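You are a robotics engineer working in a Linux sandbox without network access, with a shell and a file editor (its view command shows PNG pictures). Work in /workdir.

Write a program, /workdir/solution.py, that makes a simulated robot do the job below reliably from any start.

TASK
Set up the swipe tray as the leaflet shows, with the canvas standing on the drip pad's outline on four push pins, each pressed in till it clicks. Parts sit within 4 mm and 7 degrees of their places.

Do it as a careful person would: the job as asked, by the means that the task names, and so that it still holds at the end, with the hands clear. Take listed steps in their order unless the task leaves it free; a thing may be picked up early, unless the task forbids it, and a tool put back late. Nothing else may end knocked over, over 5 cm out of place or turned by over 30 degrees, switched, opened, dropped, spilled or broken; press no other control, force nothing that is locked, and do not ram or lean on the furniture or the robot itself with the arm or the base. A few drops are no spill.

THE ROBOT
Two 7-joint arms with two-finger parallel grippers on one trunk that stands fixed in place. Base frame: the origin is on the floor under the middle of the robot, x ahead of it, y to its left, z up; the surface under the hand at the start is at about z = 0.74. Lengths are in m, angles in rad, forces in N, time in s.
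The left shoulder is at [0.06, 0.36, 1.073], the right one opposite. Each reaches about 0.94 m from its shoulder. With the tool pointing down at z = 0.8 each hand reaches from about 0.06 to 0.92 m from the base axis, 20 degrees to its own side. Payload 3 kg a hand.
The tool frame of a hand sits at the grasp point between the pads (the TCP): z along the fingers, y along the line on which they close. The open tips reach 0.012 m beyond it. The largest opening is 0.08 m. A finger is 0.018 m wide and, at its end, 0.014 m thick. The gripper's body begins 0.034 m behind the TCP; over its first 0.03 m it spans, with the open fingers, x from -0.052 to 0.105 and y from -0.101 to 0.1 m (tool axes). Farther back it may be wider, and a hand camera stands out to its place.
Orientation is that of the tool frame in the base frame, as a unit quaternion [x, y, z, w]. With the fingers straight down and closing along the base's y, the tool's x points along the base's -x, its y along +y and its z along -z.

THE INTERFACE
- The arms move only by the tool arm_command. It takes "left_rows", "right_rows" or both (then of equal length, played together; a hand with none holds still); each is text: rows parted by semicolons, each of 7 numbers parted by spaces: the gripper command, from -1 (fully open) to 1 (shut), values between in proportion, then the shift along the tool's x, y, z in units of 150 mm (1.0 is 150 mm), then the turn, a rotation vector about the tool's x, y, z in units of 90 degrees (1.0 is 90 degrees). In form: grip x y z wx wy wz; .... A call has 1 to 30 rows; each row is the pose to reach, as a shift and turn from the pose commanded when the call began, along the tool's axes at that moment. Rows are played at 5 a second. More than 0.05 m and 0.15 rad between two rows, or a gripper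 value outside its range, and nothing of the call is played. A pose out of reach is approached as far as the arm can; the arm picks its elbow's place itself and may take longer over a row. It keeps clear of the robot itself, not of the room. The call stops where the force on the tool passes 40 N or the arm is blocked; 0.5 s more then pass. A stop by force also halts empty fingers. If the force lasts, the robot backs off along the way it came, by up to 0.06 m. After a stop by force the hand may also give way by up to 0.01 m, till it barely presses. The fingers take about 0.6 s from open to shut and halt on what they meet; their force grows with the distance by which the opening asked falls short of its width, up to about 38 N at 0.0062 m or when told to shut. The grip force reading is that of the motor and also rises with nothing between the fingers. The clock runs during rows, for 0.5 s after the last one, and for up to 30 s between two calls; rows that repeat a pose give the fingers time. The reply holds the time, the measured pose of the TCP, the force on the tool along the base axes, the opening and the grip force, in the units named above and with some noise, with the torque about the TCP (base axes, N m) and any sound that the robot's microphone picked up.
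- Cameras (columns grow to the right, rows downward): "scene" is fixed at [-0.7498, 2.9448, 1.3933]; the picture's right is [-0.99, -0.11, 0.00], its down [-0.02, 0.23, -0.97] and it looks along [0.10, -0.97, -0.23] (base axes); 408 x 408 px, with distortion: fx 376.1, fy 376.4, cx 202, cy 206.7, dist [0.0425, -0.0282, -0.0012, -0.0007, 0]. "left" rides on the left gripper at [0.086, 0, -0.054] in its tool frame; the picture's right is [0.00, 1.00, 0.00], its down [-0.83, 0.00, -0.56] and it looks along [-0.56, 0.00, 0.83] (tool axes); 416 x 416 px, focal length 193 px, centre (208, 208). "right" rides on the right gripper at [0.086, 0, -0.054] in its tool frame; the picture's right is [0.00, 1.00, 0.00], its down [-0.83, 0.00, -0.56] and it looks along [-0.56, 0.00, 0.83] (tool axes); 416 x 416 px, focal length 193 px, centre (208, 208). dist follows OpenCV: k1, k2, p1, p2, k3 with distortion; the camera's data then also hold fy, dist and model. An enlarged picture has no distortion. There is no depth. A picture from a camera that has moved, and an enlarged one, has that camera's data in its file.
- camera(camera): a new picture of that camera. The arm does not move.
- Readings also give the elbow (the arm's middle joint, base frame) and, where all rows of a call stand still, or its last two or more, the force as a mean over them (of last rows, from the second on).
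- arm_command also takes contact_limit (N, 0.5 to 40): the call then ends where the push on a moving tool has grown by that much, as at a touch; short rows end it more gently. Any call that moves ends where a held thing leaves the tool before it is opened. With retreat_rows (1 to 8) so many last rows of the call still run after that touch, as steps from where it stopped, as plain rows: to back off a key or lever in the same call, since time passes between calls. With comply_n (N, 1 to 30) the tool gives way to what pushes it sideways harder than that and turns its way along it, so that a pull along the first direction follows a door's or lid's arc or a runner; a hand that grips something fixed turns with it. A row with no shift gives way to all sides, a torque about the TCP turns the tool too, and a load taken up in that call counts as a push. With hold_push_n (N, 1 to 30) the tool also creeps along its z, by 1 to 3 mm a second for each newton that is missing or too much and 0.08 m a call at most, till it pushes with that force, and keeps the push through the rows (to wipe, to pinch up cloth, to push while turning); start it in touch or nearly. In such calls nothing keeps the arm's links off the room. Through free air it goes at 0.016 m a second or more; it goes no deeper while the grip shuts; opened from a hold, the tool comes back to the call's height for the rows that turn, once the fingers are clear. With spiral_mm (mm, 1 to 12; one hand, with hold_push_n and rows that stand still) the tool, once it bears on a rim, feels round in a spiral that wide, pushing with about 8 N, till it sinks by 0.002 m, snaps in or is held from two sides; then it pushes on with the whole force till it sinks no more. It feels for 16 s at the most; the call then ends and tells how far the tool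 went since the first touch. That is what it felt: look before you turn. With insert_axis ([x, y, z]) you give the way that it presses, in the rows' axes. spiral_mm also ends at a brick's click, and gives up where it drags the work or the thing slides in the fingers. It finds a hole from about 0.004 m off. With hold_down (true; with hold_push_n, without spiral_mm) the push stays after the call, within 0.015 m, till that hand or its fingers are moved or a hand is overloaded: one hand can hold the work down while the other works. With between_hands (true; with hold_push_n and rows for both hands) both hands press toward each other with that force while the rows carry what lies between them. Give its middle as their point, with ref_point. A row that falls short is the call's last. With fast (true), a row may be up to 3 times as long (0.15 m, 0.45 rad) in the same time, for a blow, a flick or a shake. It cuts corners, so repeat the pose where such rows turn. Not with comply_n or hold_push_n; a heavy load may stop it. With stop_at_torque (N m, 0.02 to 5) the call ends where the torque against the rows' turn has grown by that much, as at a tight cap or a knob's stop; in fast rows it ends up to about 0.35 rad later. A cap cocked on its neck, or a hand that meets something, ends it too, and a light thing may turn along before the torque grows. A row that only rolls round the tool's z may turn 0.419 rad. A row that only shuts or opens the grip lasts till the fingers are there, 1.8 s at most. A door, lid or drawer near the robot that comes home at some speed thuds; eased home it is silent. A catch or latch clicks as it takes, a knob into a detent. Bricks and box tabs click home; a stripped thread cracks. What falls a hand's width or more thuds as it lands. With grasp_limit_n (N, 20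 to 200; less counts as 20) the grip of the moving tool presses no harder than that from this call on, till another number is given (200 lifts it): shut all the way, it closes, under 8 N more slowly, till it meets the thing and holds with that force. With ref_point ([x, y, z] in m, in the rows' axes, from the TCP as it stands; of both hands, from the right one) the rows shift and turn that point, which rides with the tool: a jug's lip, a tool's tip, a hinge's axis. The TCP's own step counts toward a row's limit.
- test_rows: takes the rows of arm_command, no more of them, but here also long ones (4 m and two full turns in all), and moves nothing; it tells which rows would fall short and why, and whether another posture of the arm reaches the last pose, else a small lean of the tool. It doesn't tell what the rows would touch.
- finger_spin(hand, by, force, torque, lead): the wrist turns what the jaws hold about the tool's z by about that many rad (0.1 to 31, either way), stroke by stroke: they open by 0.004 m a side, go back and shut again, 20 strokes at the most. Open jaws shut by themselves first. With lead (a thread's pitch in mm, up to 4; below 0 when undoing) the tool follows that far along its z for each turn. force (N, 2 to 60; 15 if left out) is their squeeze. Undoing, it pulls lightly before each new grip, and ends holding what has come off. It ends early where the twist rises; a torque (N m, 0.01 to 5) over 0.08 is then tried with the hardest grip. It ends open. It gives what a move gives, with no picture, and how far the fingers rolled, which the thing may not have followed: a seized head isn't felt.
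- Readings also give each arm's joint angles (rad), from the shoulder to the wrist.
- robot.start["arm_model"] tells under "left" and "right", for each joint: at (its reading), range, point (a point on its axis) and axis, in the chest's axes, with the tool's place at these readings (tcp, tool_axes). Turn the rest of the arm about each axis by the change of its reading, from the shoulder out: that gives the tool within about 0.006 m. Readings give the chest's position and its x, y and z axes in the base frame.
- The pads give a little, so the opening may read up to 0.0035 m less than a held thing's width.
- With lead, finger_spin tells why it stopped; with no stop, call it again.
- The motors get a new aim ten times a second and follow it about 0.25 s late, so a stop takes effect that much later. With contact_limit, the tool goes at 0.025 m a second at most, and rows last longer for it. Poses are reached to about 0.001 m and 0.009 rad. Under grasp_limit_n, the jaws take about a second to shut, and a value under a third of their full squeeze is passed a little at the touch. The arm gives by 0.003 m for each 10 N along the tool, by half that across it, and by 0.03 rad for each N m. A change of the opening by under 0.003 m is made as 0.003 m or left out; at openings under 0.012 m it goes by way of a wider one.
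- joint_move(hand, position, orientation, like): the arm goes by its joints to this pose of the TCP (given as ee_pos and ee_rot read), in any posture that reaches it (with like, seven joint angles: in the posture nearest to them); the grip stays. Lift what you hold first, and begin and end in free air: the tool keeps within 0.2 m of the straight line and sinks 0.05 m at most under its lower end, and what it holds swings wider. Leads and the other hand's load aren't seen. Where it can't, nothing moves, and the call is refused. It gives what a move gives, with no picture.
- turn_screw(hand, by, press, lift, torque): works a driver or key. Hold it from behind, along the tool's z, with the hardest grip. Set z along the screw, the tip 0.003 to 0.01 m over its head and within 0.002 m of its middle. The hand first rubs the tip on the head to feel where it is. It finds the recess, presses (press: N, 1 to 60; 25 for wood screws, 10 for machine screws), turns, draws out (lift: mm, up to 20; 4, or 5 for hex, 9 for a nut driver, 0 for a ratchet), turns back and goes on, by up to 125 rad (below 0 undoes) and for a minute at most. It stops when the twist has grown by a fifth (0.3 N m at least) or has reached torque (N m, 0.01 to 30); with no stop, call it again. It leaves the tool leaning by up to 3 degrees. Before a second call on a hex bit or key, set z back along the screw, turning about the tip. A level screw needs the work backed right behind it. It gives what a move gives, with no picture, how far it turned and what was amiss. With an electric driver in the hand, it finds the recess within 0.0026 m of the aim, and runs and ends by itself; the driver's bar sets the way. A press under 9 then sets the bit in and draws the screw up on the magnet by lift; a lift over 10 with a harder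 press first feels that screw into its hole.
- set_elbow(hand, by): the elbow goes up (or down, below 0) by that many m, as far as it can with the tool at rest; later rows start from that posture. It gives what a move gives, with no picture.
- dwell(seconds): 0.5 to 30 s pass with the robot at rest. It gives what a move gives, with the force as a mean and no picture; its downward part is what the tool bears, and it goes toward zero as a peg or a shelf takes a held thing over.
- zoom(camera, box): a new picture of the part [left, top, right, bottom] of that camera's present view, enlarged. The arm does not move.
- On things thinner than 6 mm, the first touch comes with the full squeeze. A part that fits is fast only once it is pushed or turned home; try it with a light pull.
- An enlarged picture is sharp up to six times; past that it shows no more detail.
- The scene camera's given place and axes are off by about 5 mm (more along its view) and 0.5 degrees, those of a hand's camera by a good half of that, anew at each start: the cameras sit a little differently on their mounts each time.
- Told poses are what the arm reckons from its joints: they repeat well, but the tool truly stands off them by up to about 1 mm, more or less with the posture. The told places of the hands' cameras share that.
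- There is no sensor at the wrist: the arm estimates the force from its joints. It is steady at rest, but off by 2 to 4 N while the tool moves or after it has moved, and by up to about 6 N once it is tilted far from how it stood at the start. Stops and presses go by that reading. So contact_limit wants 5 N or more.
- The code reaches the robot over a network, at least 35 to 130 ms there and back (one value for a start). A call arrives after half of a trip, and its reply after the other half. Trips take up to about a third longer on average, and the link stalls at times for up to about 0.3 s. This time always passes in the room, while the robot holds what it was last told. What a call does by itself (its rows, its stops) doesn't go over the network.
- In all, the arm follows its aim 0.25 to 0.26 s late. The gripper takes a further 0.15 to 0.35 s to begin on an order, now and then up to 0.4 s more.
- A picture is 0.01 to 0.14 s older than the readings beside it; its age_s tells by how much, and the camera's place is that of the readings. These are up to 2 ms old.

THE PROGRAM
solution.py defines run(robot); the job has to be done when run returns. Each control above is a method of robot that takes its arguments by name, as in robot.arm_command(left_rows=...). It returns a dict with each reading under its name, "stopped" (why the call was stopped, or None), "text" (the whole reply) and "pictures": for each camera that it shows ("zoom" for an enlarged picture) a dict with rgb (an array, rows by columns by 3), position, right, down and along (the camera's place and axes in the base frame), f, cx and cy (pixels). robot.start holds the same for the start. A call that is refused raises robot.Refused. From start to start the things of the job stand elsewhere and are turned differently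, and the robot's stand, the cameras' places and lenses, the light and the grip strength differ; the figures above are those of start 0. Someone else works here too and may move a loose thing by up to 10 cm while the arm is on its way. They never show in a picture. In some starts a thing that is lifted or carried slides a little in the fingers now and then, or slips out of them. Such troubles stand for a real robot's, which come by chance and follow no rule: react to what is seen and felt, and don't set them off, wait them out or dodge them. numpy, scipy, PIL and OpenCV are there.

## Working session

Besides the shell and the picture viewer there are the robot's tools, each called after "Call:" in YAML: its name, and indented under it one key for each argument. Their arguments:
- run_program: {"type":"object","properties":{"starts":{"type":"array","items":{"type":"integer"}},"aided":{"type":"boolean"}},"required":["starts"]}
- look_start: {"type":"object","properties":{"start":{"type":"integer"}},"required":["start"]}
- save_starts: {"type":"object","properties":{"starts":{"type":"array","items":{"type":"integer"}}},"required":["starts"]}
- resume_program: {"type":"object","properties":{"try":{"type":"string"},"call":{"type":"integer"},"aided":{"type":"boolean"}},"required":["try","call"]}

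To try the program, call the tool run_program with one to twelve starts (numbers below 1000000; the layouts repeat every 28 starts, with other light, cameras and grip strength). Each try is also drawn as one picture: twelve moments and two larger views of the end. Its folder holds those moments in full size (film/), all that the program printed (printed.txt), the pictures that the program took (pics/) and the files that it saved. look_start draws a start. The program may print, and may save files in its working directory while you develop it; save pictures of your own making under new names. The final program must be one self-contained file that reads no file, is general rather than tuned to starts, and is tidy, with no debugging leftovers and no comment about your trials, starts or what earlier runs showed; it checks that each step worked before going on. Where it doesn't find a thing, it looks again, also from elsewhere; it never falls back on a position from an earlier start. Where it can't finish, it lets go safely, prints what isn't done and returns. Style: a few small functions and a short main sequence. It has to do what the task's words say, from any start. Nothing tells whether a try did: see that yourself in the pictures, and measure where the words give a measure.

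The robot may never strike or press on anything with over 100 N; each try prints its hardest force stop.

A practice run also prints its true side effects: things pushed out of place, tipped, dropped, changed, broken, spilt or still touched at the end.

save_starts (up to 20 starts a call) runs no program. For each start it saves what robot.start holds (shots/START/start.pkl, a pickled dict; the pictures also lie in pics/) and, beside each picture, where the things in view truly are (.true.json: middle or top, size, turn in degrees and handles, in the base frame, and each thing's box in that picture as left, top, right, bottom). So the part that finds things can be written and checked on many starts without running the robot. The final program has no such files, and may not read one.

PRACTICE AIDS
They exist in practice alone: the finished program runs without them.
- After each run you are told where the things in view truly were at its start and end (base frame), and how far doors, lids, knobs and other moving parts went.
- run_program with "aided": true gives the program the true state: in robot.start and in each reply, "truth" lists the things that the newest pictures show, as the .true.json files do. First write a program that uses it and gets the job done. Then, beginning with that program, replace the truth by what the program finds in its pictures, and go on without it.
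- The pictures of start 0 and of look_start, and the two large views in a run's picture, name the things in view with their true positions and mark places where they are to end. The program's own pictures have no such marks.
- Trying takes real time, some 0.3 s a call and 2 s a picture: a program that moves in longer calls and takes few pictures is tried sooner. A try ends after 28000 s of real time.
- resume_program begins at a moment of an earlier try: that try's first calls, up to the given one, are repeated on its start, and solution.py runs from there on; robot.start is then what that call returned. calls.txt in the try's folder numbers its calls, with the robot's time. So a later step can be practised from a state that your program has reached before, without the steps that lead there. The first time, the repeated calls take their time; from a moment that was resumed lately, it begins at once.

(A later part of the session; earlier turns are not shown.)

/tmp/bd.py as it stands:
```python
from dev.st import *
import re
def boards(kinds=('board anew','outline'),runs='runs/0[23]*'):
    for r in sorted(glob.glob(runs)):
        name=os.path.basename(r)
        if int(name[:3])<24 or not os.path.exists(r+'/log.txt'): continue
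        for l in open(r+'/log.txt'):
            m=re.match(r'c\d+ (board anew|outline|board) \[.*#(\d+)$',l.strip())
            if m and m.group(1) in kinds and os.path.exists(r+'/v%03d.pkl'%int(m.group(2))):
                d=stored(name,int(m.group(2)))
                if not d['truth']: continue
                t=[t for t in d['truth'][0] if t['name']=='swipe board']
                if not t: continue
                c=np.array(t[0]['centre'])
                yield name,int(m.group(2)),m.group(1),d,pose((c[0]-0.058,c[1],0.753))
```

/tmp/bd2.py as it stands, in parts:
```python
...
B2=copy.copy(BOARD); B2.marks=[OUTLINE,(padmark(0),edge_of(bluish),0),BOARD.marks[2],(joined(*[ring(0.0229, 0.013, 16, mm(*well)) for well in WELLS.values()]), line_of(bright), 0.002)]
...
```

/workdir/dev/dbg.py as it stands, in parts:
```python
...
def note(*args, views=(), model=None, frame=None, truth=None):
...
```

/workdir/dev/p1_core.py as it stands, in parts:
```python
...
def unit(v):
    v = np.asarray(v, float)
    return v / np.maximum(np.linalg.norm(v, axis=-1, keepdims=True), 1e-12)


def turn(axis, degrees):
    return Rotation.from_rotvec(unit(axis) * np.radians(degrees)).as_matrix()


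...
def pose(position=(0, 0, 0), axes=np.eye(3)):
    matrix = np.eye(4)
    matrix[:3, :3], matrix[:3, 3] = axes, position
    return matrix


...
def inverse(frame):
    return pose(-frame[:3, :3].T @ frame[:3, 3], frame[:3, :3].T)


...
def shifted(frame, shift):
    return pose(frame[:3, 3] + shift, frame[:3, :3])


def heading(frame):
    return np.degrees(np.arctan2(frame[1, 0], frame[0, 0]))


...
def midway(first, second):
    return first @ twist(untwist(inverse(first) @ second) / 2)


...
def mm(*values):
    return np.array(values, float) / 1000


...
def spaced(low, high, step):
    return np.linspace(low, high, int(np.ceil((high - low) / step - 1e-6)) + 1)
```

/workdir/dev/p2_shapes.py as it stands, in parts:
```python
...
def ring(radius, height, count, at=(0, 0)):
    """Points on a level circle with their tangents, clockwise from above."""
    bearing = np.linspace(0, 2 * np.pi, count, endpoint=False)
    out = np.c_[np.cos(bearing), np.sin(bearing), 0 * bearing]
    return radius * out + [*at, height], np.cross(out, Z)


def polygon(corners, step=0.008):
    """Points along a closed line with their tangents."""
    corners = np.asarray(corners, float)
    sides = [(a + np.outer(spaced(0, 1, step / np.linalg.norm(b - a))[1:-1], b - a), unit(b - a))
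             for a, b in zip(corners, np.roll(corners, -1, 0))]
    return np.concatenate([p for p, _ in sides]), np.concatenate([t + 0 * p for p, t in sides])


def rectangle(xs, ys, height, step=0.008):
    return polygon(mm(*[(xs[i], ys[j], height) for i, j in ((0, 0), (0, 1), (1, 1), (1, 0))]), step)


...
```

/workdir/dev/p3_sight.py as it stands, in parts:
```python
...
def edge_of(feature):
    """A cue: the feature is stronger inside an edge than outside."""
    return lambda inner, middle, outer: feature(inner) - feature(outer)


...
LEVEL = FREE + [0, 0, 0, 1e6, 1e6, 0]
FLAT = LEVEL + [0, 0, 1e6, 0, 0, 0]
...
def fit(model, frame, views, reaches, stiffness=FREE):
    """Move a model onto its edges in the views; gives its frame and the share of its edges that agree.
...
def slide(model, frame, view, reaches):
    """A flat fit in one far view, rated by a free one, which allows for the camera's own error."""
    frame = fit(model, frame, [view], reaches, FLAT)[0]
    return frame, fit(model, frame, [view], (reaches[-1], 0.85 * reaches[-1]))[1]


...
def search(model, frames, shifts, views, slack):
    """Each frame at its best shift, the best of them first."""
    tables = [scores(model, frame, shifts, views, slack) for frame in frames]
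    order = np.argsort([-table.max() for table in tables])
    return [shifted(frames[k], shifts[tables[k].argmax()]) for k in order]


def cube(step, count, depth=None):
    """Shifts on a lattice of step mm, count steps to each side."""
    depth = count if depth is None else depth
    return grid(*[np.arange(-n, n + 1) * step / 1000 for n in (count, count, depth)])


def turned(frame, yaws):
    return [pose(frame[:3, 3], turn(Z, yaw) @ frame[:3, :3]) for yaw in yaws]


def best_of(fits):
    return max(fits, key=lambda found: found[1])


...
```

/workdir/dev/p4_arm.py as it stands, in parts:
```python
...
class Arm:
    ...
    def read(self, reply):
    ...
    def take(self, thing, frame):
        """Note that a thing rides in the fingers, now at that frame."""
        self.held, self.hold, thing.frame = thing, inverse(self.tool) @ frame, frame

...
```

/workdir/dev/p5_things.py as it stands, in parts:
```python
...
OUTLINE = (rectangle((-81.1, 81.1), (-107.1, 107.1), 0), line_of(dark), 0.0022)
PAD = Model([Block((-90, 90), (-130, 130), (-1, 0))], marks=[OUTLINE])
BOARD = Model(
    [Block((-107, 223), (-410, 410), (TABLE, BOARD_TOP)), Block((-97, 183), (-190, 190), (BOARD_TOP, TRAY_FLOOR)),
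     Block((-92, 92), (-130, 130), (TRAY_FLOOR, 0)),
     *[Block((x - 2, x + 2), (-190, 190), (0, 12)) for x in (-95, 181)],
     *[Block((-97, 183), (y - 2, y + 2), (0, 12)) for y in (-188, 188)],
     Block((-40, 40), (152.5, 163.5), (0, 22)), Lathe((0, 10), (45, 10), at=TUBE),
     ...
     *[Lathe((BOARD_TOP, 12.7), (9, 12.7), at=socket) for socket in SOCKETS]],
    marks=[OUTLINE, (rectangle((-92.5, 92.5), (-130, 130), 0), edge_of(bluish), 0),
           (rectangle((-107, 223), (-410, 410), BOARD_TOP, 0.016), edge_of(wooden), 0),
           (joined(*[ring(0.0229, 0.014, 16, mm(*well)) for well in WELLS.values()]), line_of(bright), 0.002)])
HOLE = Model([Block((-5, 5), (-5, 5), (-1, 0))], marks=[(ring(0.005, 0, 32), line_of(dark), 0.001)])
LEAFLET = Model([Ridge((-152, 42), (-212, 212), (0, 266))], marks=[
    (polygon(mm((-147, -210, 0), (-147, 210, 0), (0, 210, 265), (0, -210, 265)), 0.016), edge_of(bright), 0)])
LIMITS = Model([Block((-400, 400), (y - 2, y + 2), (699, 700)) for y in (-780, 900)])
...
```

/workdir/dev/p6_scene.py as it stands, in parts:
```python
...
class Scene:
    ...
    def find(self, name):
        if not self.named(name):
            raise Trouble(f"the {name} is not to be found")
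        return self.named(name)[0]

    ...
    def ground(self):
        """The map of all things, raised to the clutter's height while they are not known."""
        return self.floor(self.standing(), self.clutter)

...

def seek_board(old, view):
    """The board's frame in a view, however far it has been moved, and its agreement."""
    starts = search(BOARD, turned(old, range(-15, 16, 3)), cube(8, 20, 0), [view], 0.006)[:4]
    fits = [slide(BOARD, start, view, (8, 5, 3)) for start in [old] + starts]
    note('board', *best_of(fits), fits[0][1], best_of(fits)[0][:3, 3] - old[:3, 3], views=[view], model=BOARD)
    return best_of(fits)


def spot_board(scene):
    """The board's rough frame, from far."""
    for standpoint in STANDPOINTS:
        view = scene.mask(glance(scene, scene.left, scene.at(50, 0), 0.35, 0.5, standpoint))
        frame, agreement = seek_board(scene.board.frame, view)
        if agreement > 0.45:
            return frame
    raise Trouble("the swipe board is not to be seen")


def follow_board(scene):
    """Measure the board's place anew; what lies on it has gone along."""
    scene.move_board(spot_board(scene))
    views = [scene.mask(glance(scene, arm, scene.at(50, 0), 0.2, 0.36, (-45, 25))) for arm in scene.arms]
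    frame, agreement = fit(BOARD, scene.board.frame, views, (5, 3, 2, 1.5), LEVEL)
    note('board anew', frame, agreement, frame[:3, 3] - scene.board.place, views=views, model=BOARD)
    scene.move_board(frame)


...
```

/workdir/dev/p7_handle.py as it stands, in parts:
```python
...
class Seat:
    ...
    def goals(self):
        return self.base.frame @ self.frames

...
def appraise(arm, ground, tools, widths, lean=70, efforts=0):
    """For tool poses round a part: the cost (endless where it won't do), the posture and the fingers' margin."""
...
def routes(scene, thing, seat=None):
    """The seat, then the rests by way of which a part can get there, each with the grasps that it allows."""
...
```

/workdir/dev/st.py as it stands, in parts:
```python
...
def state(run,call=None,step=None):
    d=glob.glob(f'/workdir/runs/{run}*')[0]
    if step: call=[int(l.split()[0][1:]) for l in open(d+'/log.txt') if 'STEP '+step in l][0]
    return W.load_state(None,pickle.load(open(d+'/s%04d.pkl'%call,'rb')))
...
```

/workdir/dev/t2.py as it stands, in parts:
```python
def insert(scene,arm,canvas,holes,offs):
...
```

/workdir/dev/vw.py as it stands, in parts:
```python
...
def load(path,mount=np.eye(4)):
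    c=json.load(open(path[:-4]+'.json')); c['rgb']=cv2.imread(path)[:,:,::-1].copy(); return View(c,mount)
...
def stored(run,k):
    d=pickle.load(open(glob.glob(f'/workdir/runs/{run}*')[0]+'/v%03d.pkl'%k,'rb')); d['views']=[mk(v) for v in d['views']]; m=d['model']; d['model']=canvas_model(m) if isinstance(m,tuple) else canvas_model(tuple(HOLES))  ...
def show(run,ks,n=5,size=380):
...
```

```bash
cd /workdir && cat >> /tmp/bd2.py <<'E'
for (name,k,kind,d,f),s in zip(data,starts):
    if kind=='outline': s=midway(s,f)
    g,a=fit(B2,s,d['views'],(5,3,2,1.5) if kind!='outline' else (3,2,1.5),FLAT)
    e=(g[:3,3]-f[:3,3])*1000
    if np.abs(e[:2]).max()>1.5 or a<0.55: print(name,k,kind,np.round(e,1),round(a,2),np.round(f[:3,3]*1000))
E
sed -i "s/^for label,B,S in (.*/for label,B,S in ():/" /tmp/bd2.py; python3 /tmp/bd2.py
```

```text
030_start10 118 outline [-0.1 -0.6 -0.2] 0.5 [528.  15. 753.]
030_start10 120 outline [-0.5 -0.2  0.1] 0.51 [528.  15. 753.]
030_start10 122 outline [-1.2 -0.1  0.1] 0.54 [528.  15. 753.]
030_start10 124 outline [-1.2 -0.1 -0.2] 0.54 [528.  15. 753.]
030_start10 126 outline [-0.9 -0.2 -0.2] 0.55 [528.  15. 753.]
030_start10 166 outline [-0.7 -0.4  0.2] 0.53 [528.  15. 753.]
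030_start10 168 outline [-0.7  0.   0.1] 0.52 [528.  15. 753.]
030_start10 170 outline [-0.8 -0.3 -0.2] 0.51 [528.  15. 753.]
030_start10 172 outline [-0.7 -0.4 -0.1] 0.52 [528.  15. 753.]
030_start10 174 outline [-0.5 -0.2 -0. ] 0.51 [528.  15. 753.]
030_start10 184 outline [-0.5 -0.6 -0.1] 0.51 [528.  15. 753.]
030_start10 186 outline [-0.2 -0.3  0. ] 0.5 [528.  15. 753.]
030_start10 192 outline [-0.9 -0.1  0.2] 0.54 [528.  15. 753.]
030_start18 76 board anew [0.6 0.2 0.4] 0.53 [427.  65. 753.]
030_start20 89 board anew [0.1 0.  0. ] 0.48 [477.  15. 753.]
030_start20 111 outline [-0.8 -0.1 -0.2] 0.52 [477.  15. 753.]
030_start20 122 outline [-0.3  4.4 -0.1] 0.14 [478.  18. 753.]
031_start26 14 board anew [ 1.7 -0.3 -0.1] 0.79 [477. -35. 753.]
031_start26 57 board anew [ 2.  -0.5 -0.1] 0.78 [477. -35. 753.]
031_start26 59 board anew [ 1.9 -0.6 -0.1] 0.78 [477. -35. 753.]
031_start26 98 board anew [ 1.9 -1.1  0.2] 0.73 [477. -35. 753.]
031_start26 102 board anew [ 2.2 -1.1 -0.1] 0.71 [477. -35. 753.]
031_start26 114 board anew [ 2.1 -0.9  0.2] 0.75 [477. -35. 753.]
031_start26 128 board anew [ 2.2 -1.   0.5] 0.77 [477. -35. 753.]
031_start26 134 board anew [ 1.8 -1.1 -0.2] 0.8 [477. -35. 753.]
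031_start26 148 board anew [ 2.2 -1.  -0.1] 0.79 [477. -35. 753.]
031_start26 160 board anew [ 2.3 -1.  -0.1] 0.84 [477. -35. 753.]
031_start26 175 board anew [ 2.  -0.7  0.1] 0.93 [477. -35. 753.]
031_start26 184 board anew [ 2.2  0.1 -0.4] 0.93 [477. -35. 753.]
031_start26 193 board anew [2.2 0.3 0.3] 0.92 [477. -35. 753.]
031_start26 202 board anew [ 2.1  0.1 -0.5] 0.91 [477. -35. 753.]
031_start26 211 board anew [ 2.   0.1 -0.5] 0.9 [477. -35. 753.]
031_start26 220 board anew [1.7 0.1 0.3] 0.89 [477. -35. 753.]
031_start26 229 board anew [ 2.3  0.1 -0.2] 0.9 [477. -35. 753.]
032_start13 170 board anew [-0.1 -0.6 -0.2] 0.47 [428. -60. 753.]
032_start13 178 board anew [-0.3 -4.2  0.1] 0.42 [428. -60. 753.]
032_start80 265 board anew [-0.4 -1.7  0.2] 0.75 [527. -85. 753.]
032_start80 271 board anew [-0.1 -1.7  0.3] 0.85 [527. -85. 753.]
032_start80 280 board anew [ 0.  -1.8 -0.1] 0.85 [527. -85. 753.]
032_start80 286 board anew [-0.1 -1.8 -0.2] 0.85 [527. -85. 753.]
032_start80 294 outline [ 0.9 -2.  -0. ] 0.61 [527. -85. 753.]
032_start80 296 board anew [-0.2 -1.7  0.3] 0.69 [527. -85. 753.]
032_start82 394 outline [-0.4 -2.1 -0.1] 0.84 [477. -35. 753.]
```

```bash
cd /workdir && grep "inspect\|confirm\|in hand" runs/031_start26/log.txt | sed -n 45,75p | cut -c1-210; python3 - <<'E'
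from dev.st import *
for k in (14,98,175):
    d=stored('031_start26',k)
    f=pose(mm(477,-35,753))
    for v in d['views']:
        g,a=fit(BOARD,f,[v],(5,3,2,1.5),FLAT); print(k,np.round((g[:3,3]-f[:3,3])*1000,1),round(a,2),np.round(v.eye*1000))
for k in (3,4):
    d=stored('031_start26',k)
    for v in d['views'][:3]:
        g,a=fit(PAD,f,[v],(5,3,2,1.5),LEVEL); print(k,np.round((g[:3,3]-f[:3,3])*1000,1),round(a,2),np.round(v.eye*1000))
show('031_start26',[3,4],4,400)
E
```

```text
c382 in hand pin [5.6 -0.2 16.9 | tilt 29.7 dir 0.1 yaw 0.1] 0.6704 0.6704 [0.3, -0.1, 0.2] 0.1978 0.0234 ERR [-0.2, -0.4, -0.2] [-0.3, -0.0, -0.3] tilt 94/94.3/94.1 #75
c389 inspect pin [589.3 319.4 760.3 | tilt 94.0 dir -90.9 yaw 32.2] 0.6386 [0.9, 0.7, -0.8] [] ERR [0.4, 0.4, -0.4] [-0.6, -0.3, 0.4] tilt 94/94.0/94.3 #76
c393 confirm [589.0 319.7 760.3 | tilt 94.0 dir -91.1 yaw 88.9] 0.6127 [-0.3, 0.3, -0.0] #77
c400 in hand pin [8.6 -0.2 10.5 | tilt 109.8 dir 179.7 yaw 178.9] 0.6887 0.6887 [0.2, -0.4, 0.2] 0.2304 0.0209 ERR [-0.3, -0.6, 0.0] [-0.1, -1.0, 0.3] tilt 41/41.2/41.3 #79
c407 inspect pin [589.2 211.5 765.5 | tilt 40.6 dir -154.8 yaw -141.6] 0.7556 [0.7, 1.6, -0.0] [] ERR [0.2, -0.1, -0.3] [-0.6, -1.4, -0.2] tilt 41/40.6/41.3 #80
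c411 confirm [589.2 211.7 765.5 | tilt 40.6 dir -154.7 yaw -154.7] 0.7734 [0.0, 0.2, -0.0] #81
c418 in hand pin [1.9 -0.2 8.3 | tilt 170.0 dir 178.8 yaw 180.0] 0.7192 0.7192 [-0.0, -0.3, -0.0] 0.1436 0.0209 ERR [-0.4, 0.1, -0.6] [-0.1, 0.3, -0.6] tilt 1/0.5/0.5 #83
c420 confirm [417.6 -122.4 769.5 | tilt 0.5 dir -43.6 yaw -60.2] 0.9311 [-0.1, -0.2, 0.0] #84
c432 inspect canvas [478.9 -37.0 761.6 | tilt 0.1 dir 117.7 yaw -89.9] 0.7079 [-0.0, -1.2, 0.4] [] ERR [-0.1, -1.0, 0.6] [-0.1, 0.2, 0.2] tilt 0/0.1/0.5 #85
c436 confirm [479.0 -36.5 761.6 | tilt 0.1 dir 117.6 yaw -90.0] 0.6382 [0.1, 0.5, -0.0] #86
c443 in hand canvas [0.7 -88.1 8.2 | tilt 179.1 dir -5.8 yaw -89.8] 0.6004 0.6004 [0.5, 0.6, 0.3] 0.723 0.0248 ERR [0.4, -0.0, -0.2] [0.7, -0.7, 0.3] tilt 35/35.4/34.7 #88
c455 in hand canvas [31.2 -0.9 92.6 | tilt 89.5 dir -90.9 yaw -44.8] 0.4663 0.6007 [-5.4, -0.6, -2.9] 1.028 0.0167 ERR [1.2, -3.6, -3.3] [-4.3, -0.7, -2.7] tilt 179/178.8/179.5 #90
c467 inspect canvas [480.3 -28.4 783.6 | tilt 179.8 dir -129.8 yaw 90.2] 0.8409 [1.3, 7.2, -0.9] [] ERR [0.3, -0.4, -1.4] [-1.0, -7.6, -0.6] tilt 180/179.8/180.0 #91
c478 inspect canvas [480.1 -36.2 784.6 | tilt 179.7 dir -42.1 yaw -90.1] 0.8918 [-0.1, -2.7, 1.0] [] ERR [0.1, -0.2, -1.4] [0.3, 2.5, -2.4] tilt 180/179.7/179.8 #93
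c489 inspect canvas [479.1 -35.3 784.6 | tilt 179.9 dir 147.7 yaw 89.6] 0.7672 [0.7, 0.9, 0.0] [] ERR [0.1, 0.7, -0.4] [-0.6, -0.2, -0.4] tilt 180/179.9/179.7 #95
c500 inspect white pot [591.8 -296.4 771.9 | tilt 0.5 dir 163.7 yaw 59.1] 0.7051 [-1.7, 0.1, 0.8] [] ERR [1.8, -1.4, 0.9] [3.5, -1.6, 0.1] tilt 0/0.5/0.0 #99
c504 confirm [591.3 -295.8 771.9 | tilt 0.5 dir 163.7 yaw -0.0] 0.6929 [-0.5, 0.6, -0.0] #100
c533 inspect white pot [717.4 -79.7 768.0 | tilt 166.7 dir -179.9 yaw -135.5] 0.591 [1.1, -0.4, 5.6] [] ERR [0.4, -0.7, -0.0] [-0.8, -0.3, -5.6] tilt 166/166.7/180.0 #104
c537 confirm [717.4 -79.3 768.0 | tilt 166.7 dir 179.7 yaw -0.3] 0.6841 [0.0, 0.4, -0.0] #105
c544 in hand white pot [0.5 -0.3 10.9 | tilt 40.4 dir -0.2 yaw -179.7] 0.5377 0.5377 [0.1, -0.0, 0.1] 0.2104 0.041 ERR [-0.2, 0.3, -0.2] [-0.2, 0.4, -0.2] tilt 79/79.9/80.0 #107
c551 inspect white pot [535.8 207.9 769.6 | tilt 79.3 dir -119.7 yaw 59.5] 0.5477 [1.2, -0.6, -0.9] [] ERR [-0.2, -0.1, -1.4] [-1.3, 0.5, -0.5] tilt 80/79.3/80.0 #108
c555 confirm [536.1 208.2 769.6 | tilt 79.3 dir -119.9 yaw -119.9] 0.6485 [0.3, 0.3, 0.0] #109
c562 in hand white pot [13.4 -0.3 20.5 | tilt 140.3 dir 179.9 yaw -179.6] 0.5852 0.5852 [0.2, -0.0, 0.3] 0.4413 0.0488 ERR [-0.1, -0.6, -0.4] [-0.0, -0.6, -0.1] tilt 1/0.5/0.5 #111
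c576 inspect white pot [622.0 113.5 774.2 | tilt 3.7 dir -174.8 yaw -114.9] 0.4459 [2.2, -0.3, -3.7] [0.41] ERR [2.0, -0.5, -0.8] [-0.2, -0.2, 2.8] tilt 0/3.7/0.2 #112
c576 TROUBLE the white pot is not where it was inspect:1414 < install:1710 < put_in:1926 < persist:2083 
c608 inspect white pot [620.5 113.5 775.1 | tilt 0.8 dir 122.7 yaw -11.0] 0.6584 [-2.5, -0.5, 0.5] [0.4] ERR [0.5, -0.5, 0.1] [2.9, -0.0, -0.4] tilt 0/0.8/0.0 #118
c612 inspect white pot [621.8 114.0 774.3 | tilt 1.4 dir -168.7 yaw -0.1] 0.4505 [1.4, 0.4, -0.8] [0.45] ERR [1.8, -0.0, -0.7] [0.5, -0.5, 0.1] tilt 0/1.4/0.8 #119
c617 inspect copper pot [511.1 -375.6 771.2 | tilt 0.4 dir 168.6 yaw 67.3] 0.777 [-6.6, 3.5, -0.4] [] ERR [1.1, -0.6, 0.2] [7.7, -4.1, 0.6] tilt 0/0.4/0.0 #120
c621 confirm [511.0 -375.3 771.2 | tilt 0.4 dir 168.6 yaw 0.0] 0.6682 [-0.2, 0.3, 0.0] #121
c628 in hand copper pot [-1.0 0.1 20.2 | tilt 179.7 dir -155.0 yaw -75.0] 0.5579 0.5579 [-0.3, -0.1, -0.2] 0.626 0.0488 ERR [0.6, -0.7, -0.1] [0.5, -1.0, -0.4] tilt 0/0.6/0.1 #123
c637 inspect copper pot [622.4 54.5 774.8 | tilt 0.6 dir 124.7 yaw -0.1] 0.6651 [-0.4, 0.3, -0.6] [0.67] ERR [0.4, -0.5, -0.2] [0.8, -0.9, 0.4] tilt 0/0.6/0.2 #124
14 [ 0.6 -0.  -0. ] 0.72 [ 421.   70. 1077.]
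14 [ 3.1 -0.5  0. ] 0.71 [ 423. -142. 1075.]
98 [ 0.7 -0.7 -0. ] 0.64 [ 421.   70. 1078.]
98 [ 3.5 -1.5 -0. ] 0.66 [ 423. -142. 1076.]
175 [ 0.7  0.  -0. ] 0.77 [ 420.   70. 1076.]
175 [ 4.1 -1.5 -0. ] 0.76 [ 423. -143. 1075.]
3 [0.7 0.  0.3] 0.99 [ 474.  -35. 1112.]
3 [0.2 0.1 0.5] 0.97 [409. 137. 988.]
3 [0.1 0.  0.1] 0.98 [ 369. -158. 1004.]
4 [ 3.  -1.2 -0.4] 0.98 [ 472.  -35. 1109.]
4 [ 1.6 -1.8  0.2] 0.9 [ 411. -206.  986.]
4 [1.3 1.2 0.9] 0.93 [ 367.   88. 1001.]
```

View /tmp/a.png

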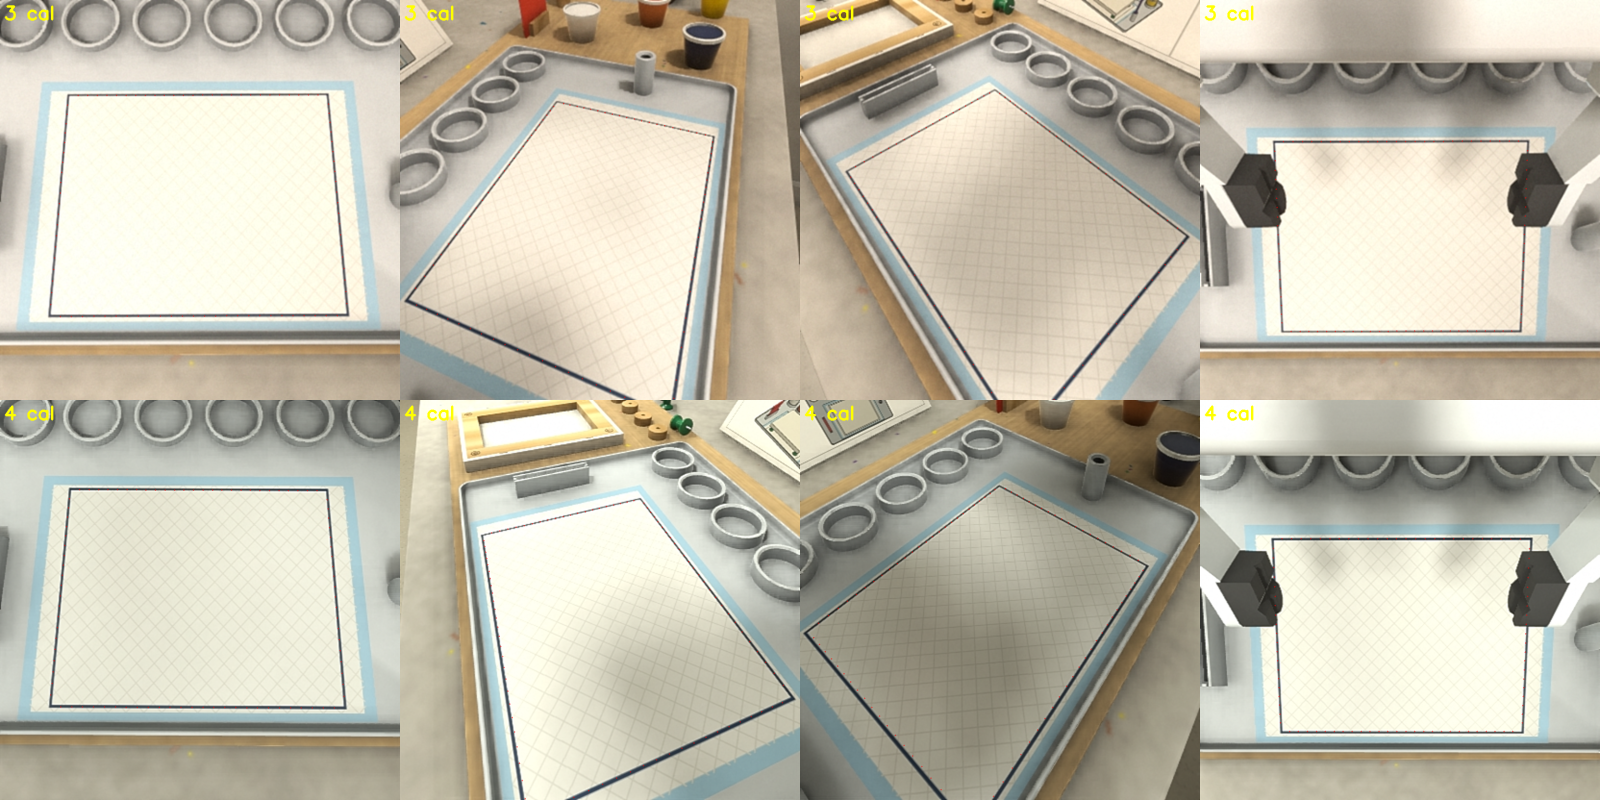

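```bash
cd /workdir && cp -r dev dev_bak_032 && cat dev/ed.py && python3 - <<'E'
import re
p='/workdir/dev/p5_things.py'; s=open(p).read()
s=s.replace('''(rectangle((-92.5, 92.5), (-130, 130), 0), edge_of(bluish), 0),''','''(polyline(mm((-88, 130, 0), (92.5, 130, 0), (92.5, -130, 0), (-88, -130, 0))), edge_of(bluish), 0),''')
s=s.replace('''    marks=[OUTLINE, (polyline''','''    marks=[OUTLINE,
           (polyline''')
s=s.replace("ring(0.0229, 0.014, 16","ring(0.0229, 0.013, 16")
s=s.replace("(polygon(mm((-147, -210, 0), (-147, 210, 0), (0, 210, 265), (0, -210, 265)), 0.016), edge_of(bright), 0)])",
 "(polygon(mm((-147, -210, 0), (-147, 210, 0), (0, 210, 265), (0, -210, 265)), 0.016), edge_of(bright), 0)])")
open(p,'w').write(s)
p='/workdir/dev/p2_shapes.py'; s=open(p).read()
a=s.index('def polygon'); b=s.index('def rectangle')
s=s[:a]+'''def polyline(corners, step=0.008):
    """Points along a line through the corners, with their tangents."""
    sides = [(a + np.outer(spaced(0, 1, step / np.linalg.norm(b - a))[1:-1], b - a), unit(b - a))
             for a, b in zip(corners, corners[1:])]
    return np.concatenate([p for p, _ in sides]), np.concatenate([t + 0 * p for p, t in sides])


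def polygon(corners, step):
    return polyline([*corners, corners[0]], step)


'''+s[b:]
open(p,'w').write(s)
E
grep -n "polygon\|polyline" dev/p*.py
cat > /tmp/bd3.py <<'E'
import sys; sys.path.insert(0,'/workdir')
exec(open('/tmp/bd.py').read())
rng=np.random.default_rng(0); out=[]
data=[(name,k) for name,k,kind,d,f in boards(('board',))]
print(len(data))
for i,(name,k,kind,d,f) in enumerate(boards(('board',))):
    if i%int(sys.argv[1]) and not (name=='032_start13' and k>150): continue
    old=shifted(f,mm(*rng.uniform(-70,70,2),0))
    g,a=seek_board(old,d['views'][0])
    e=(g[:3,3]-f[:3,3])*1000
    out.append([*e[:2],heading(g),a])
    if np.abs(e[:2]).max()>5 or a<0.5: print(name,k,np.round(e,1),round(heading(g),1),round(a,2),d['args'][1:3],flush=True)
print(np.round(np.percentile(out,[0,5,50,95,100],axis=0).T,2))
E
timeout 560 python3 /tmp/bd3.py 8
```

```text
def sub(path, a, b, new):
    path='/workdir/dev/'+path; s=open(path).read(); i=s.index(a); j=s.index(b,i) if b else len(s); open(path,'w').write(s[:i]+new+s[j:])
def rep(path, a, new):
    path='/workdir/dev/'+path; s=open(path).read(); assert a in s, a; open(path,'w').write(s.replace(a,new))
dev/p2_shapes.py:95:def polyline(corners, step=0.008):
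dev/p2_shapes.py:102:def polygon(corners, step):
dev/p2_shapes.py:103:    return polyline([*corners, corners[0]], step)
dev/p2_shapes.py:107:    return polygon(mm(*[(xs[i], ys[j], height) for i, j in ((0, 0), (0, 1), (1, 1), (1, 0))]), step)
dev/p5_things.py:27:           (polyline(mm((-88, 130, 0), (92.5, 130, 0), (92.5, -130, 0), (-88, -130, 0))), edge_of(bluish), 0),
dev/p5_things.py:32:    (polygon(mm((-147, -210, 0), (-147, 210, 0), (0, 210, 265), (0, -210, 265)), 0.016), edge_of(bright), 0)])
1096
024_start3 11 [  0.9 -57.5   0. ] -0.0 0.54 ['[377.7 -34.7 753.3 | tilt 0.0 dir 145.6 yaw 0.1]', '0.6708']
025_start0 12 [ 2.6 27.9  0. ] -0.0 0.41 ['[479.2 -34.2 753.0 | tilt 0.0 dir -89.3 yaw -0.0]', '0.752']
025_start0 120 [-0.5 58.  -0. ] 0.1 0.55 ['[476.4 -37.0 753.0 | tilt 0.0 dir -0.3 yaw 0.1]', '0.747']
025_start6 12 [  1.2 -58.7   0. ] 0.0 0.57 ['[528.2 65.1 752.9 | tilt 0.0 dir 130.6 yaw 0.1]', '0.7135']
025_start6 45 [  1.8 -57.   -0. ] -0.1 0.51 ['[528.0 64.7 752.9 | tilt 0.0 dir 140.9 yaw 0.0]', '0.652']
025_start7 110 [ 0.5 58.9  0. ] 0.5 0.55 ['[527.1 13.9 753.0 | tilt 0.0 dir -1.6 yaw 0.1]', '0.7523']
026_start1 80 [101.3 -53.7  -0. ] -0.2 0.27 ['[377.9 -83.8 753.8 | tilt 0.0 dir -99.4 yaw -0.1]', '0.749']
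026_start2 53 [  0.3 -59.3  -0. ] -0.0 0.59 ['[427.1 -35.1 753.1 | tilt 0.0 dir 53.6 yaw -0.0]', '0.6941']
026_start5 66 [  0.9 -55.7  -0. ] -0.2 0.44 ['[477.4 116.0 752.7 | tilt 0.0 dir -58.5 yaw -0.1]', '0.5873']
027_start11 178 [ 1.9 59.9 -0. ] 0.4 0.56 ['[479.3 -34.6 752.8 | tilt 0.0 dir -65.3 yaw 0.4]', '0.7001']
027_start12 56 [-0.2 10.5  0. ] 0.1 0.77 ['[476.7 -84.1 753.1 | tilt 0.0 dir -80.9 yaw 0.1]', '0.6996']
027_start14 49 [ 95.5 -56.2  -0. ] -0.1 0.32 ['[424.6 115.8 753.3 | tilt 0.0 dir 33.6 yaw 0.2]', '0.6159']
027_start14 91 [ 95.8 -56.1  -0. ] -0.1 0.34 ['[425.4 116.6 753.3 | tilt 0.0 dir 49.4 yaw 0.1]', '0.6287']
027_start16 12 [ 98.  -57.2   0. ] -0.2 0.29 ['[477.3 -34.7 752.5 | tilt 0.0 dir 77.2 yaw -0.1]', '0.7102']
027_start16 57 [  0.1 -56.6  -0. ] -0.1 0.51 ['[477.1 -34.5 752.5 | tilt 0.0 dir 78.5 yaw -0.1]', '0.6751']
027_start16 95 [  0.6 -59.2  -0. ] 0.0 0.53 ['[477.3 -35.0 752.5 | tilt 0.0 dir 26.1 yaw -0.1]', '0.678']
030_start17 23 [ -0.6 -58.8  -0. ] -0.0 0.58 ['[526.4 -84.4 752.7 | tilt 0.0 dir 87.8 yaw -0.0]', '0.7418']
030_start17 61 [-0.5 60.7 -0. ] 0.0 0.5 ['[526.5 -84.5 752.7 | tilt 0.0 dir 81.5 yaw -0.0]', '0.6916']
030_start17 119 [-0.6 60.4 -0. ] 0.3 0.54 ['[526.7 -84.9 751.6 | tilt 0.0 dir 42.4 yaw 0.3]', '0.8035']
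030_start19 45 [ -0.2 -56.4  -0. ] -0.3 0.53 ['[476.6 -33.6 752.9 | tilt 0.0 dir 89.9 yaw -0.2]', '0.6916']
030_start20 16 [ 98.5 -55.7   0. ] -0.1 0.36 ['[477.0 16.2 753.1 | tilt 0.0 dir -73.9 yaw 0.1]', '0.715']
030_start20 88 [ 95.4 -62.8   0. ] 0.3 0.24 ['[476.9 15.6 751.7 | tilt 0.0 dir -80.5 yaw 0.3]', '0.5025']
030_start20 126 [106.7 -31.6  -0. ] -2.0 0.32 ['[482.9 56.4 752.1 | tilt 0.0 dir -81.9 yaw -2.2]', '0.383']
030_start21 34 [ 98.  -54.8  -0. ] 0.1 0.25 ['[476.8 65.4 753.2 | tilt 0.0 dir -58.2 yaw -0.4]', '0.7287']
031_start22 44 [ -0.5 -56.    0. ] 0.0 0.5 ['[576.1 66.3 753.3 | tilt 0.0 dir -51.9 yaw 0.1]', '0.6533']
031_start23 14 [  0.9 -56.6   0. ] -0.1 0.51 ['[377.8 66.2 753.2 | tilt 0.0 dir -89.2 yaw -0.1]', '0.6667']
031_start23 54 [  1.  -56.9  -0. ] -0.2 0.49 ['[377.5 65.2 753.2 | tilt 0.0 dir -85.0 yaw -0.2]', '0.6641']
031_start23 169 [ 2.  59.6 -0. ] 0.3 0.57 ['[379.4 64.9 752.0 | tilt 0.0 dir -91.2 yaw 0.3]', '0.7398']
031_start23 232 [ 1.6 59.8 -0. ] 0.4 0.58 ['[379.0 65.1 752.0 | tilt 0.0 dir -88.2 yaw 0.3]', '0.7424']
031_start24 63 [-0.8 60.7 -0. ] -0.0 0.55 ['[526.1 -84.5 751.5 | tilt 0.0 dir 48.1 yaw -0.1]', '0.7124']
031_start25 32 [-0.  62.1 -0. ] 0.1 0.48 ['[476.9 -34.1 752.8 | tilt 0.0 dir -171.3 yaw 0.1]', '0.6613']
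032_start13 19 [  1.5 -57.2   0. ] -0.3 0.55 ['[428.5 -34.3 753.1 | tilt 0.0 dir 37.0 yaw -0.2]', '0.6714']
032_start13 57 [100.4 -56.6  -0. ] -0.4 0.29 ['[428.7 -34.7 753.1 | tilt 0.0 dir 52.7 yaw -0.3]', '0.6519']
032_start13 158 [-1.2 -6.1  0. ] -0.1 0.53 ['[422.9 -45.3 757.8 | tilt 0.0 dir 38.9 yaw -0.6]', '0.5331']
032_start13 167 [ 0.1 -3.7 -0. ] 0.1 0.38 ['[423.5 -48.2 761.9 | tilt 0.0 dir 44.1 yaw 0.1]', '0.4475']
032_start13 175 [-0.7  7.1 -0. ] 0.1 0.43 ['[423.4 -52.7 760.6 | tilt 0.0 dir 51.7 yaw 0.1]', '0.3783']
032_start13 176 [-1.4 -0.7 -0. ] 0.1 0.38 ['[418.5 -174.1 760.6 | tilt 0.0 dir 58.6 yaw 0.9]', '0.2992']
032_start13 183 [-0.7  9.4 -0. ] -0.0 0.43 ['[424.1 -49.5 759.4 | tilt 0.0 dir 56.9 yaw 0.1]', '0.3643']
032_start13 184 [-1.1  9.1 -0. ] 0.1 0.35 ['[422.3 -55.8 759.4 | tilt 0.0 dir 55.5 yaw 0.1]', '0.3042']
032_start13 186 [-1.9 -3.8 -0. ] 0.5 0.33 ['[423.8 -61.7 759.4 | tilt 0.0 dir 51.7 yaw 1.2]', '0.3134']
032_start13 187 [ -1.5 -20.4  -0. ] 0.1 0.29 ['[424.4 -64.2 759.4 | tilt 0.0 dir 55.3 yaw 0.1]', '0.3018']
032_start38 27 [  0.2 -55.4   0. ] -0.0 0.51 ['[526.8 17.0 752.5 | tilt 0.0 dir -91.4 yaw 0.1]', '0.6512']
032_start78 54 [ 96.2 -57.2  -0. ] -0.1 0.27 ['[576.4 66.1 752.9 | tilt 0.0 dir 51.1 yaw -0.1]', '0.7455']
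032_start78 91 [-0.6 60.4 -0. ] -0.0 0.55 ['[576.7 66.2 750.5 | tilt 0.0 dir 75.4 yaw 0.0]', '0.7012']
032_start78 124 [-0.7 60.5 -0. ] -0.0 0.57 ['[576.6 66.0 750.5 | tilt 0.0 dir 78.5 yaw 0.0]', '0.6841']
032_start80 46 [-0.6 75.6 -0. ] -0.1 0.53 ['[526.2 -84.0 753.2 | tilt 0.0 dir 31.4 yaw -0.1]', '0.7058']
032_start80 93 [-0.  61.2 -0. ] -0.2 0.51 ['[526.7 -84.2 751.9 | tilt 0.0 dir 66.4 yaw -0.1]', '0.7025']
032_start80 162 [ 0.1 57.7  0. ] -0.1 0.57 ['[526.9 -87.2 749.8 | tilt 0.0 dir 104.7 yaw -0.1]', '0.7194']
032_start82 45 [-1.1 60.1 -0. ] -0.0 0.63 ['[475.6 -35.2 751.4 | tilt 0.0 dir 60.1 yaw 0.1]', '0.7492']
[[ -3.66  -1.12   0.35  95.73 106.74]
 [-62.77 -57.19   0.26  60.32  75.57]
 [ -1.99  -0.24   0.04   0.39   0.52]
 [  0.24   0.32   0.7    0.94   0.98]]
```

```bash
cd /workdir && cat > /tmp/bd3.py <<'E'
import sys; sys.path.insert(0,'/workdir')
exec(open('/tmp/bd.py').read())
if not os.path.exists('/tmp/bviews.pkl'):
    L=[(name,k,f) for i,(name,k,kind,d,f) in enumerate(boards(('board',))) if i%8==0 and not (name=='032_start13' and k>150) and not (name=='030_start20' and k>110)]
    pickle.dump(L,open('/tmp/bviews.pkl','wb'))
L=pickle.load(open('/tmp/bviews.pkl','rb'))
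def seek2(old,view):
    best=slide(BOARD,old,view,(8,5,3))
    for yaws,step,slack in ((range(-15,16,3),8,0.006),((0,),3,0.0025)):
        starts=search(BOARD,turned(pose(old[:3,3],best[0][:3,:3]) if step<8 else old,yaws),cube(step,160//step,0),[view],slack)[:4]
        best=best_of([best,*[slide(BOARD,s,view,(8,5,3) if step>5 else (4,3)) for s in starts]])
    return best
rng=np.random.default_rng(int(sys.argv[1])); out=[]; t=time.time()
for name,k,f in L[int(sys.argv[1])%2::2]:
    d=stored(name,k)
    old=turned(shifted(f,mm(*rng.uniform(-90,90,2),0)),[rng.uniform(-10,10)])[0]
    g,a=(seek2 if len(sys.argv)>2 else seek_board)(old,d['views'][0])
    e=(g[:3,3]-f[:3,3])*1000
    out.append([*e[:2],heading(g),a])
    if np.abs(e[:2]).max()>5 or a<0.55: print(name,k,np.round(e,1),round(heading(g),1),round(a,2),d['args'][1:3],flush=True)
print(np.round(np.percentile(out,[0,5,50,95,100],axis=0).T,2),(time.time()-t)/len(out))
E
python3 /tmp/bd3.py 0 x > /tmp/o0.txt; python3 /tmp/bd3.py 1 x > /tmp/o1.txt; cat /tmp/o0.txt /tmp/o1.txt
```

```text
030_start20 88 [-0.1  0.5  0. ] 0.3 0.5 ['[476.9 15.6 751.7 | tilt 0.0 dir -80.5 yaw 0.3]', '0.5025']
[[-2.01 -1.03  0.37  2.34  4.17]
 [-4.81 -2.11  0.4   1.8   2.25]
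 [-0.41 -0.24  0.08  0.42  0.51]
 [ 0.5   0.64  0.75  0.92  0.97]] 0.5611792592441335
[[-2.62 -1.08  0.4   1.86  3.69]
 [-3.8  -2.31  0.49  1.76  2.28]
 [-0.25 -0.22  0.08  0.38  0.78]
 [ 0.57  0.59  0.74  0.95  0.98]] 0.6092607298893715
```

```bash
cd /workdir && python3 - <<'E'
from dev.ed import *
sub('p6_scene.py','def seek_board','def spot_board','''def seek_board(old, view):
    """The board's frame in a view, however far it has been moved, and its agreement.

    A coarse search gives the heading; a fine one then tells each well from its neighbours."""
    starts = search(BOARD, turned(old, range(-15, 16, 3)), cube(8, 20, 0), [view], 0.006)[:4]
    coarse = best_of(slide(BOARD, start, view, (8, 5, 3)) for start in [old] + starts)
    start, = search(BOARD, [pose(old[:3, 3], coarse[0][:3, :3])], cube(3, 53, 0), [view], 0.0025)
    best = best_of([coarse, slide(BOARD, start, view, (4, 3))])
    note('board', *best, coarse[1], best[0][:3, 3] - old[:3, 3], views=[view], model=BOARD)
    return best


''')
rep('p6_scene.py',"(5, 3, 2, 1.5), LEVEL)\n    note('board anew'","(5, 3, 2, 1.5), FLAT)\n    note('board anew'")
E
python3 /tmp/bd3.py 3 | tail; grep -n "c9[0-9][0-9] " runs/032_start78/log.txt | cut -c1-220 | head -40
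```

```text
[[-2.62 -1.06  0.37  1.86  3.33]
 [-4.51 -2.31  0.47  1.73  2.29]
 [-0.31 -0.22  0.08  0.38  0.57]
 [ 0.57  0.59  0.74  0.95  0.98]] 0.5628035459945451
503:c901 gripped left card [597.1 224.2 820.8 | tilt 179.3 dir 19.0 yaw -179.0] [19.7 1.5 29.8 | tilt 179.7 dir -99.3 yaw 90.2] 0.008 0.0082 4 
504:c902 carry 2 [852.6, 852.6, 816.9, 852.0] 
505:c904 board [576.4 67.7 749.0 | tilt 0.0 dir 82.5 yaw -0.0] 0.6889 0.6889 [-2.6, 3.2, 0.0] #180
506:c906 in hand card [19.2 0.7 30.3 | tilt 179.1 dir -14.6 yaw 88.9] 0.5043 0.5043 [-0.4, -0.8, 0.5] 0.9363 0.0082 ERR [0.9, 0.4, -1.1] [0.5, 1.2, -0.6] tilt 1/1.0/0.2 #181
507:c906 over [578.9 222.5 787.0 | tilt 0.0 dir 73.9 yaw 90.0] [598.1 221.0 852.3 | tilt 179.5 dir -75.8 yaw -179.8] 8 
508:c908     arm_command ['stopped in row 1 (left hand): the force on the tool changed by as much'] 
509:c908 down [0.0, 0.0, 0.0] [0.6, -0.4, 25.7] [-0.1, -1.1, 0.7] 
510:c911     arm_command ['stopped in row 1 (left hand): the force on the tool changed by as much'] 
511:c911 down [2.5, 0.0, 0.0] [2.1, 0.4, 20.7] [0.5, 1.7, -0.2] 
512:c914     arm_command ['stopped in row 1 (left hand): the force on the tool changed by as much'] 
513:c914 down [-2.5, 0.0, 0.0] [-1.8, 1.1, 18.8] [1.7, -0.8, 0.7] 
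514:c917     arm_command ['stopped in row 1 (left hand): the force on the tool changed by as much'] 
515:c917 down [0.0, 2.5, 0.0] [0.3, 3.2, 3.7] [0.6, -1.8, 1.2] 
516:c923 inspect card [577.3 218.9 791.7 | tilt 1.4 dir 50.7 yaw -90.3] 0.6117 [-1.9, -6.8, 0.9] [0.36, 0.26, 0.28, 0.23, 0.3, 0.2, 0.27, 0.36, 0.36] ERR [-0.7, -3.1, 0.7] [1.2, 3.7, -0.2] tilt 4/1.4/0.0 #182
517:c923 plan card 0 left 1.275 
518:c927 confirm [577.3 218.9 791.7 | tilt 1.4 dir 50.8 yaw -90.2] 0.5295 [-0.0, -0.0, -0.0] #183
519:c929 gripped left card [558.0 220.5 820.3 | tilt 178.9 dir -135.0 yaw 180.0] [-19.7 -1.2 28.3 | tilt 179.7 dir 103.9 yaw -89.7] 0.008 0.0082 4 
520:c930 carry 2 [851.3, 851.3, 815.4, 850.5] 
521:c932 board [576.3 64.4 749.0 | tilt 0.0 dir 79.0 yaw -0.0] 0.7049 0.7049 [-2.7, -0.2, 0.0] #184
522:c934 in hand card [-20.5 -0.8 28.7 | tilt 179.3 dir 12.8 yaw -89.0] 0.5738 0.5738 [-0.8, 0.4, 0.3] 0.7468 0.0082 ERR [0.2, -2.1, 0.7] [-0.5, -2.5, 1.0] tilt 1/0.6/0.2 #185
523:c934 over [578.9 222.5 787.0 | tilt 0.0 dir 73.9 yaw -90.0] [559.8 223.5 850.4 | tilt 179.7 dir 116.7 yaw -179.8] 8 
524:c936     arm_command ['stopped in row 1 (left hand): the force on the tool changed by as much'] 
525:c936 down [0.0, 0.0, 0.0] [0.5, -0.0, 26.9] [0.9, -0.4, 0.6] 
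526:c939     arm_command ['stopped in row 1 (left hand): the force on the tool changed by as much'] 
527:c939 down [2.5, 0.0, 0.0] [2.6, -0.0, 26.8] [-0.9, -0.9, 2.9] 
528:c942     arm_command ['stopped in row 1 (left hand): the force on the tool changed by as much'] 
529:c942 down [-2.5, 0.0, 0.0] [-2.2, -1.0, 4.9] [1.2, -0.4, 0.8] 
530:c945     arm_command ['stopped in row 1 (left hand): the force on the tool changed by as much'] 
531:c945 down [0.0, 2.5, 0.0] [0.1, 1.6, 5.1] [1.1, -5.5, 0.8] 
532:c948     arm_command ['stopped in row 1 (left hand): the force on the tool changed by as much'] 
533:c948 down [0.0, -2.5, 0.0] [0.8, -0.7, 5.0] [-0.6, 1.4, 1.1] 
534:c949 TROUBLE the card has met something on its way down set_down:1491 < deliver:1660 < lay_off:1711 < advance:1733 < install:1743 < put_in:1956 < persist:2113 
535:c955 board [576.8 65.8 749.0 | tilt 0.0 dir 75.9 yaw -0.3] 0.9409 0.9232 [-2.2, 1.3, 0.0] #186
536:c960 board anew [578.5 65.3 749.3 | tilt 0.0 dir 74.5 yaw 0.0] 0.7862 [1.8, -0.5, 0.2] #187
537:c966 survey (75, -300) [578.5 65.3 749.3 | tilt 0.0 dir 74.5 yaw 0.0] #188
538:c966 found stylus 0 [766.8 -295.6 810.5 | tilt 0.0 dir 74.5 yaw 0.0] 0.6422 
539:c966 TROUBLE the card cannot be put down as it is held lay_off:1712 < regroup:1984 < persist:2110 
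540:c971 board [576.9 66.0 749.3 | tilt 0.0 dir 75.3 yaw -0.4] 0.9095 0.8871 [-1.6, 0.7, 0.0] #189
541:c976 board anew [578.7 65.4 749.2 | tilt 0.0 dir 75.1 yaw 0.1] 0.7798 [1.7, -0.6, -0.0] #190
542:c976 TROUBLE the card cannot be put down as it is held lay_off:1712 < regroup:1984 < persist:2110 
```

```bash
cd /workdir && ls runs/032_start78/s*.pkl | tail -3; python3 - <<'E'
from dev.st import *
sc=state('032_start78',call=int(sorted(glob.glob('runs/032_start78/s0*.pkl'))[-1][-8:-4]))
print([(t.name,np.round(t.place*1000)) for t in sc.loose], sc.board.place, sc.clutter)
card=sc.find('card'); a=sc.left
card.frame=pose(mm(578.9,222.5,850),turn(Z,-90))
a.tool=card.frame@inverse(pose(mm(-20.5,-0.8,28.7),turn(Z,-89)@turn(X,180)))
a.tool=pose(mm(559.8,223.5,879),turn(Z,180)@turn(X,180))
a.take(card,card.frame); a.width=0.0082
g=sc.ground()
for goal,_ in routes(sc,card,None):
    T=goal.goals@inverse(a.hold)
    c=appraise(a,g,T,a.width+0.002,goal.lean)[0]
    print(len(T),np.isfinite(c).sum(), why(g,T,np.full(len(T),0.01)) if len(T) else '')
E
```

```text
runs/032_start78/s0751.pkl
runs/032_start78/s0787.pkl
runs/032_start78/s0872.pkl
[('stylus', array([ 767., -296.,  810.])), ('card', array([579., 223., 787.]))] [0.579  0.0645 0.749 ] 0
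1 0 (1, 1, 0, 0)
60 0 (0, 0, 0, 0)
60 0 (0, 0, 0, 0)
60 0 (0, 0, 0, 0)
60 0 (0, 0, 0, 0)
144 70 (144, 144, 143, 143)
```

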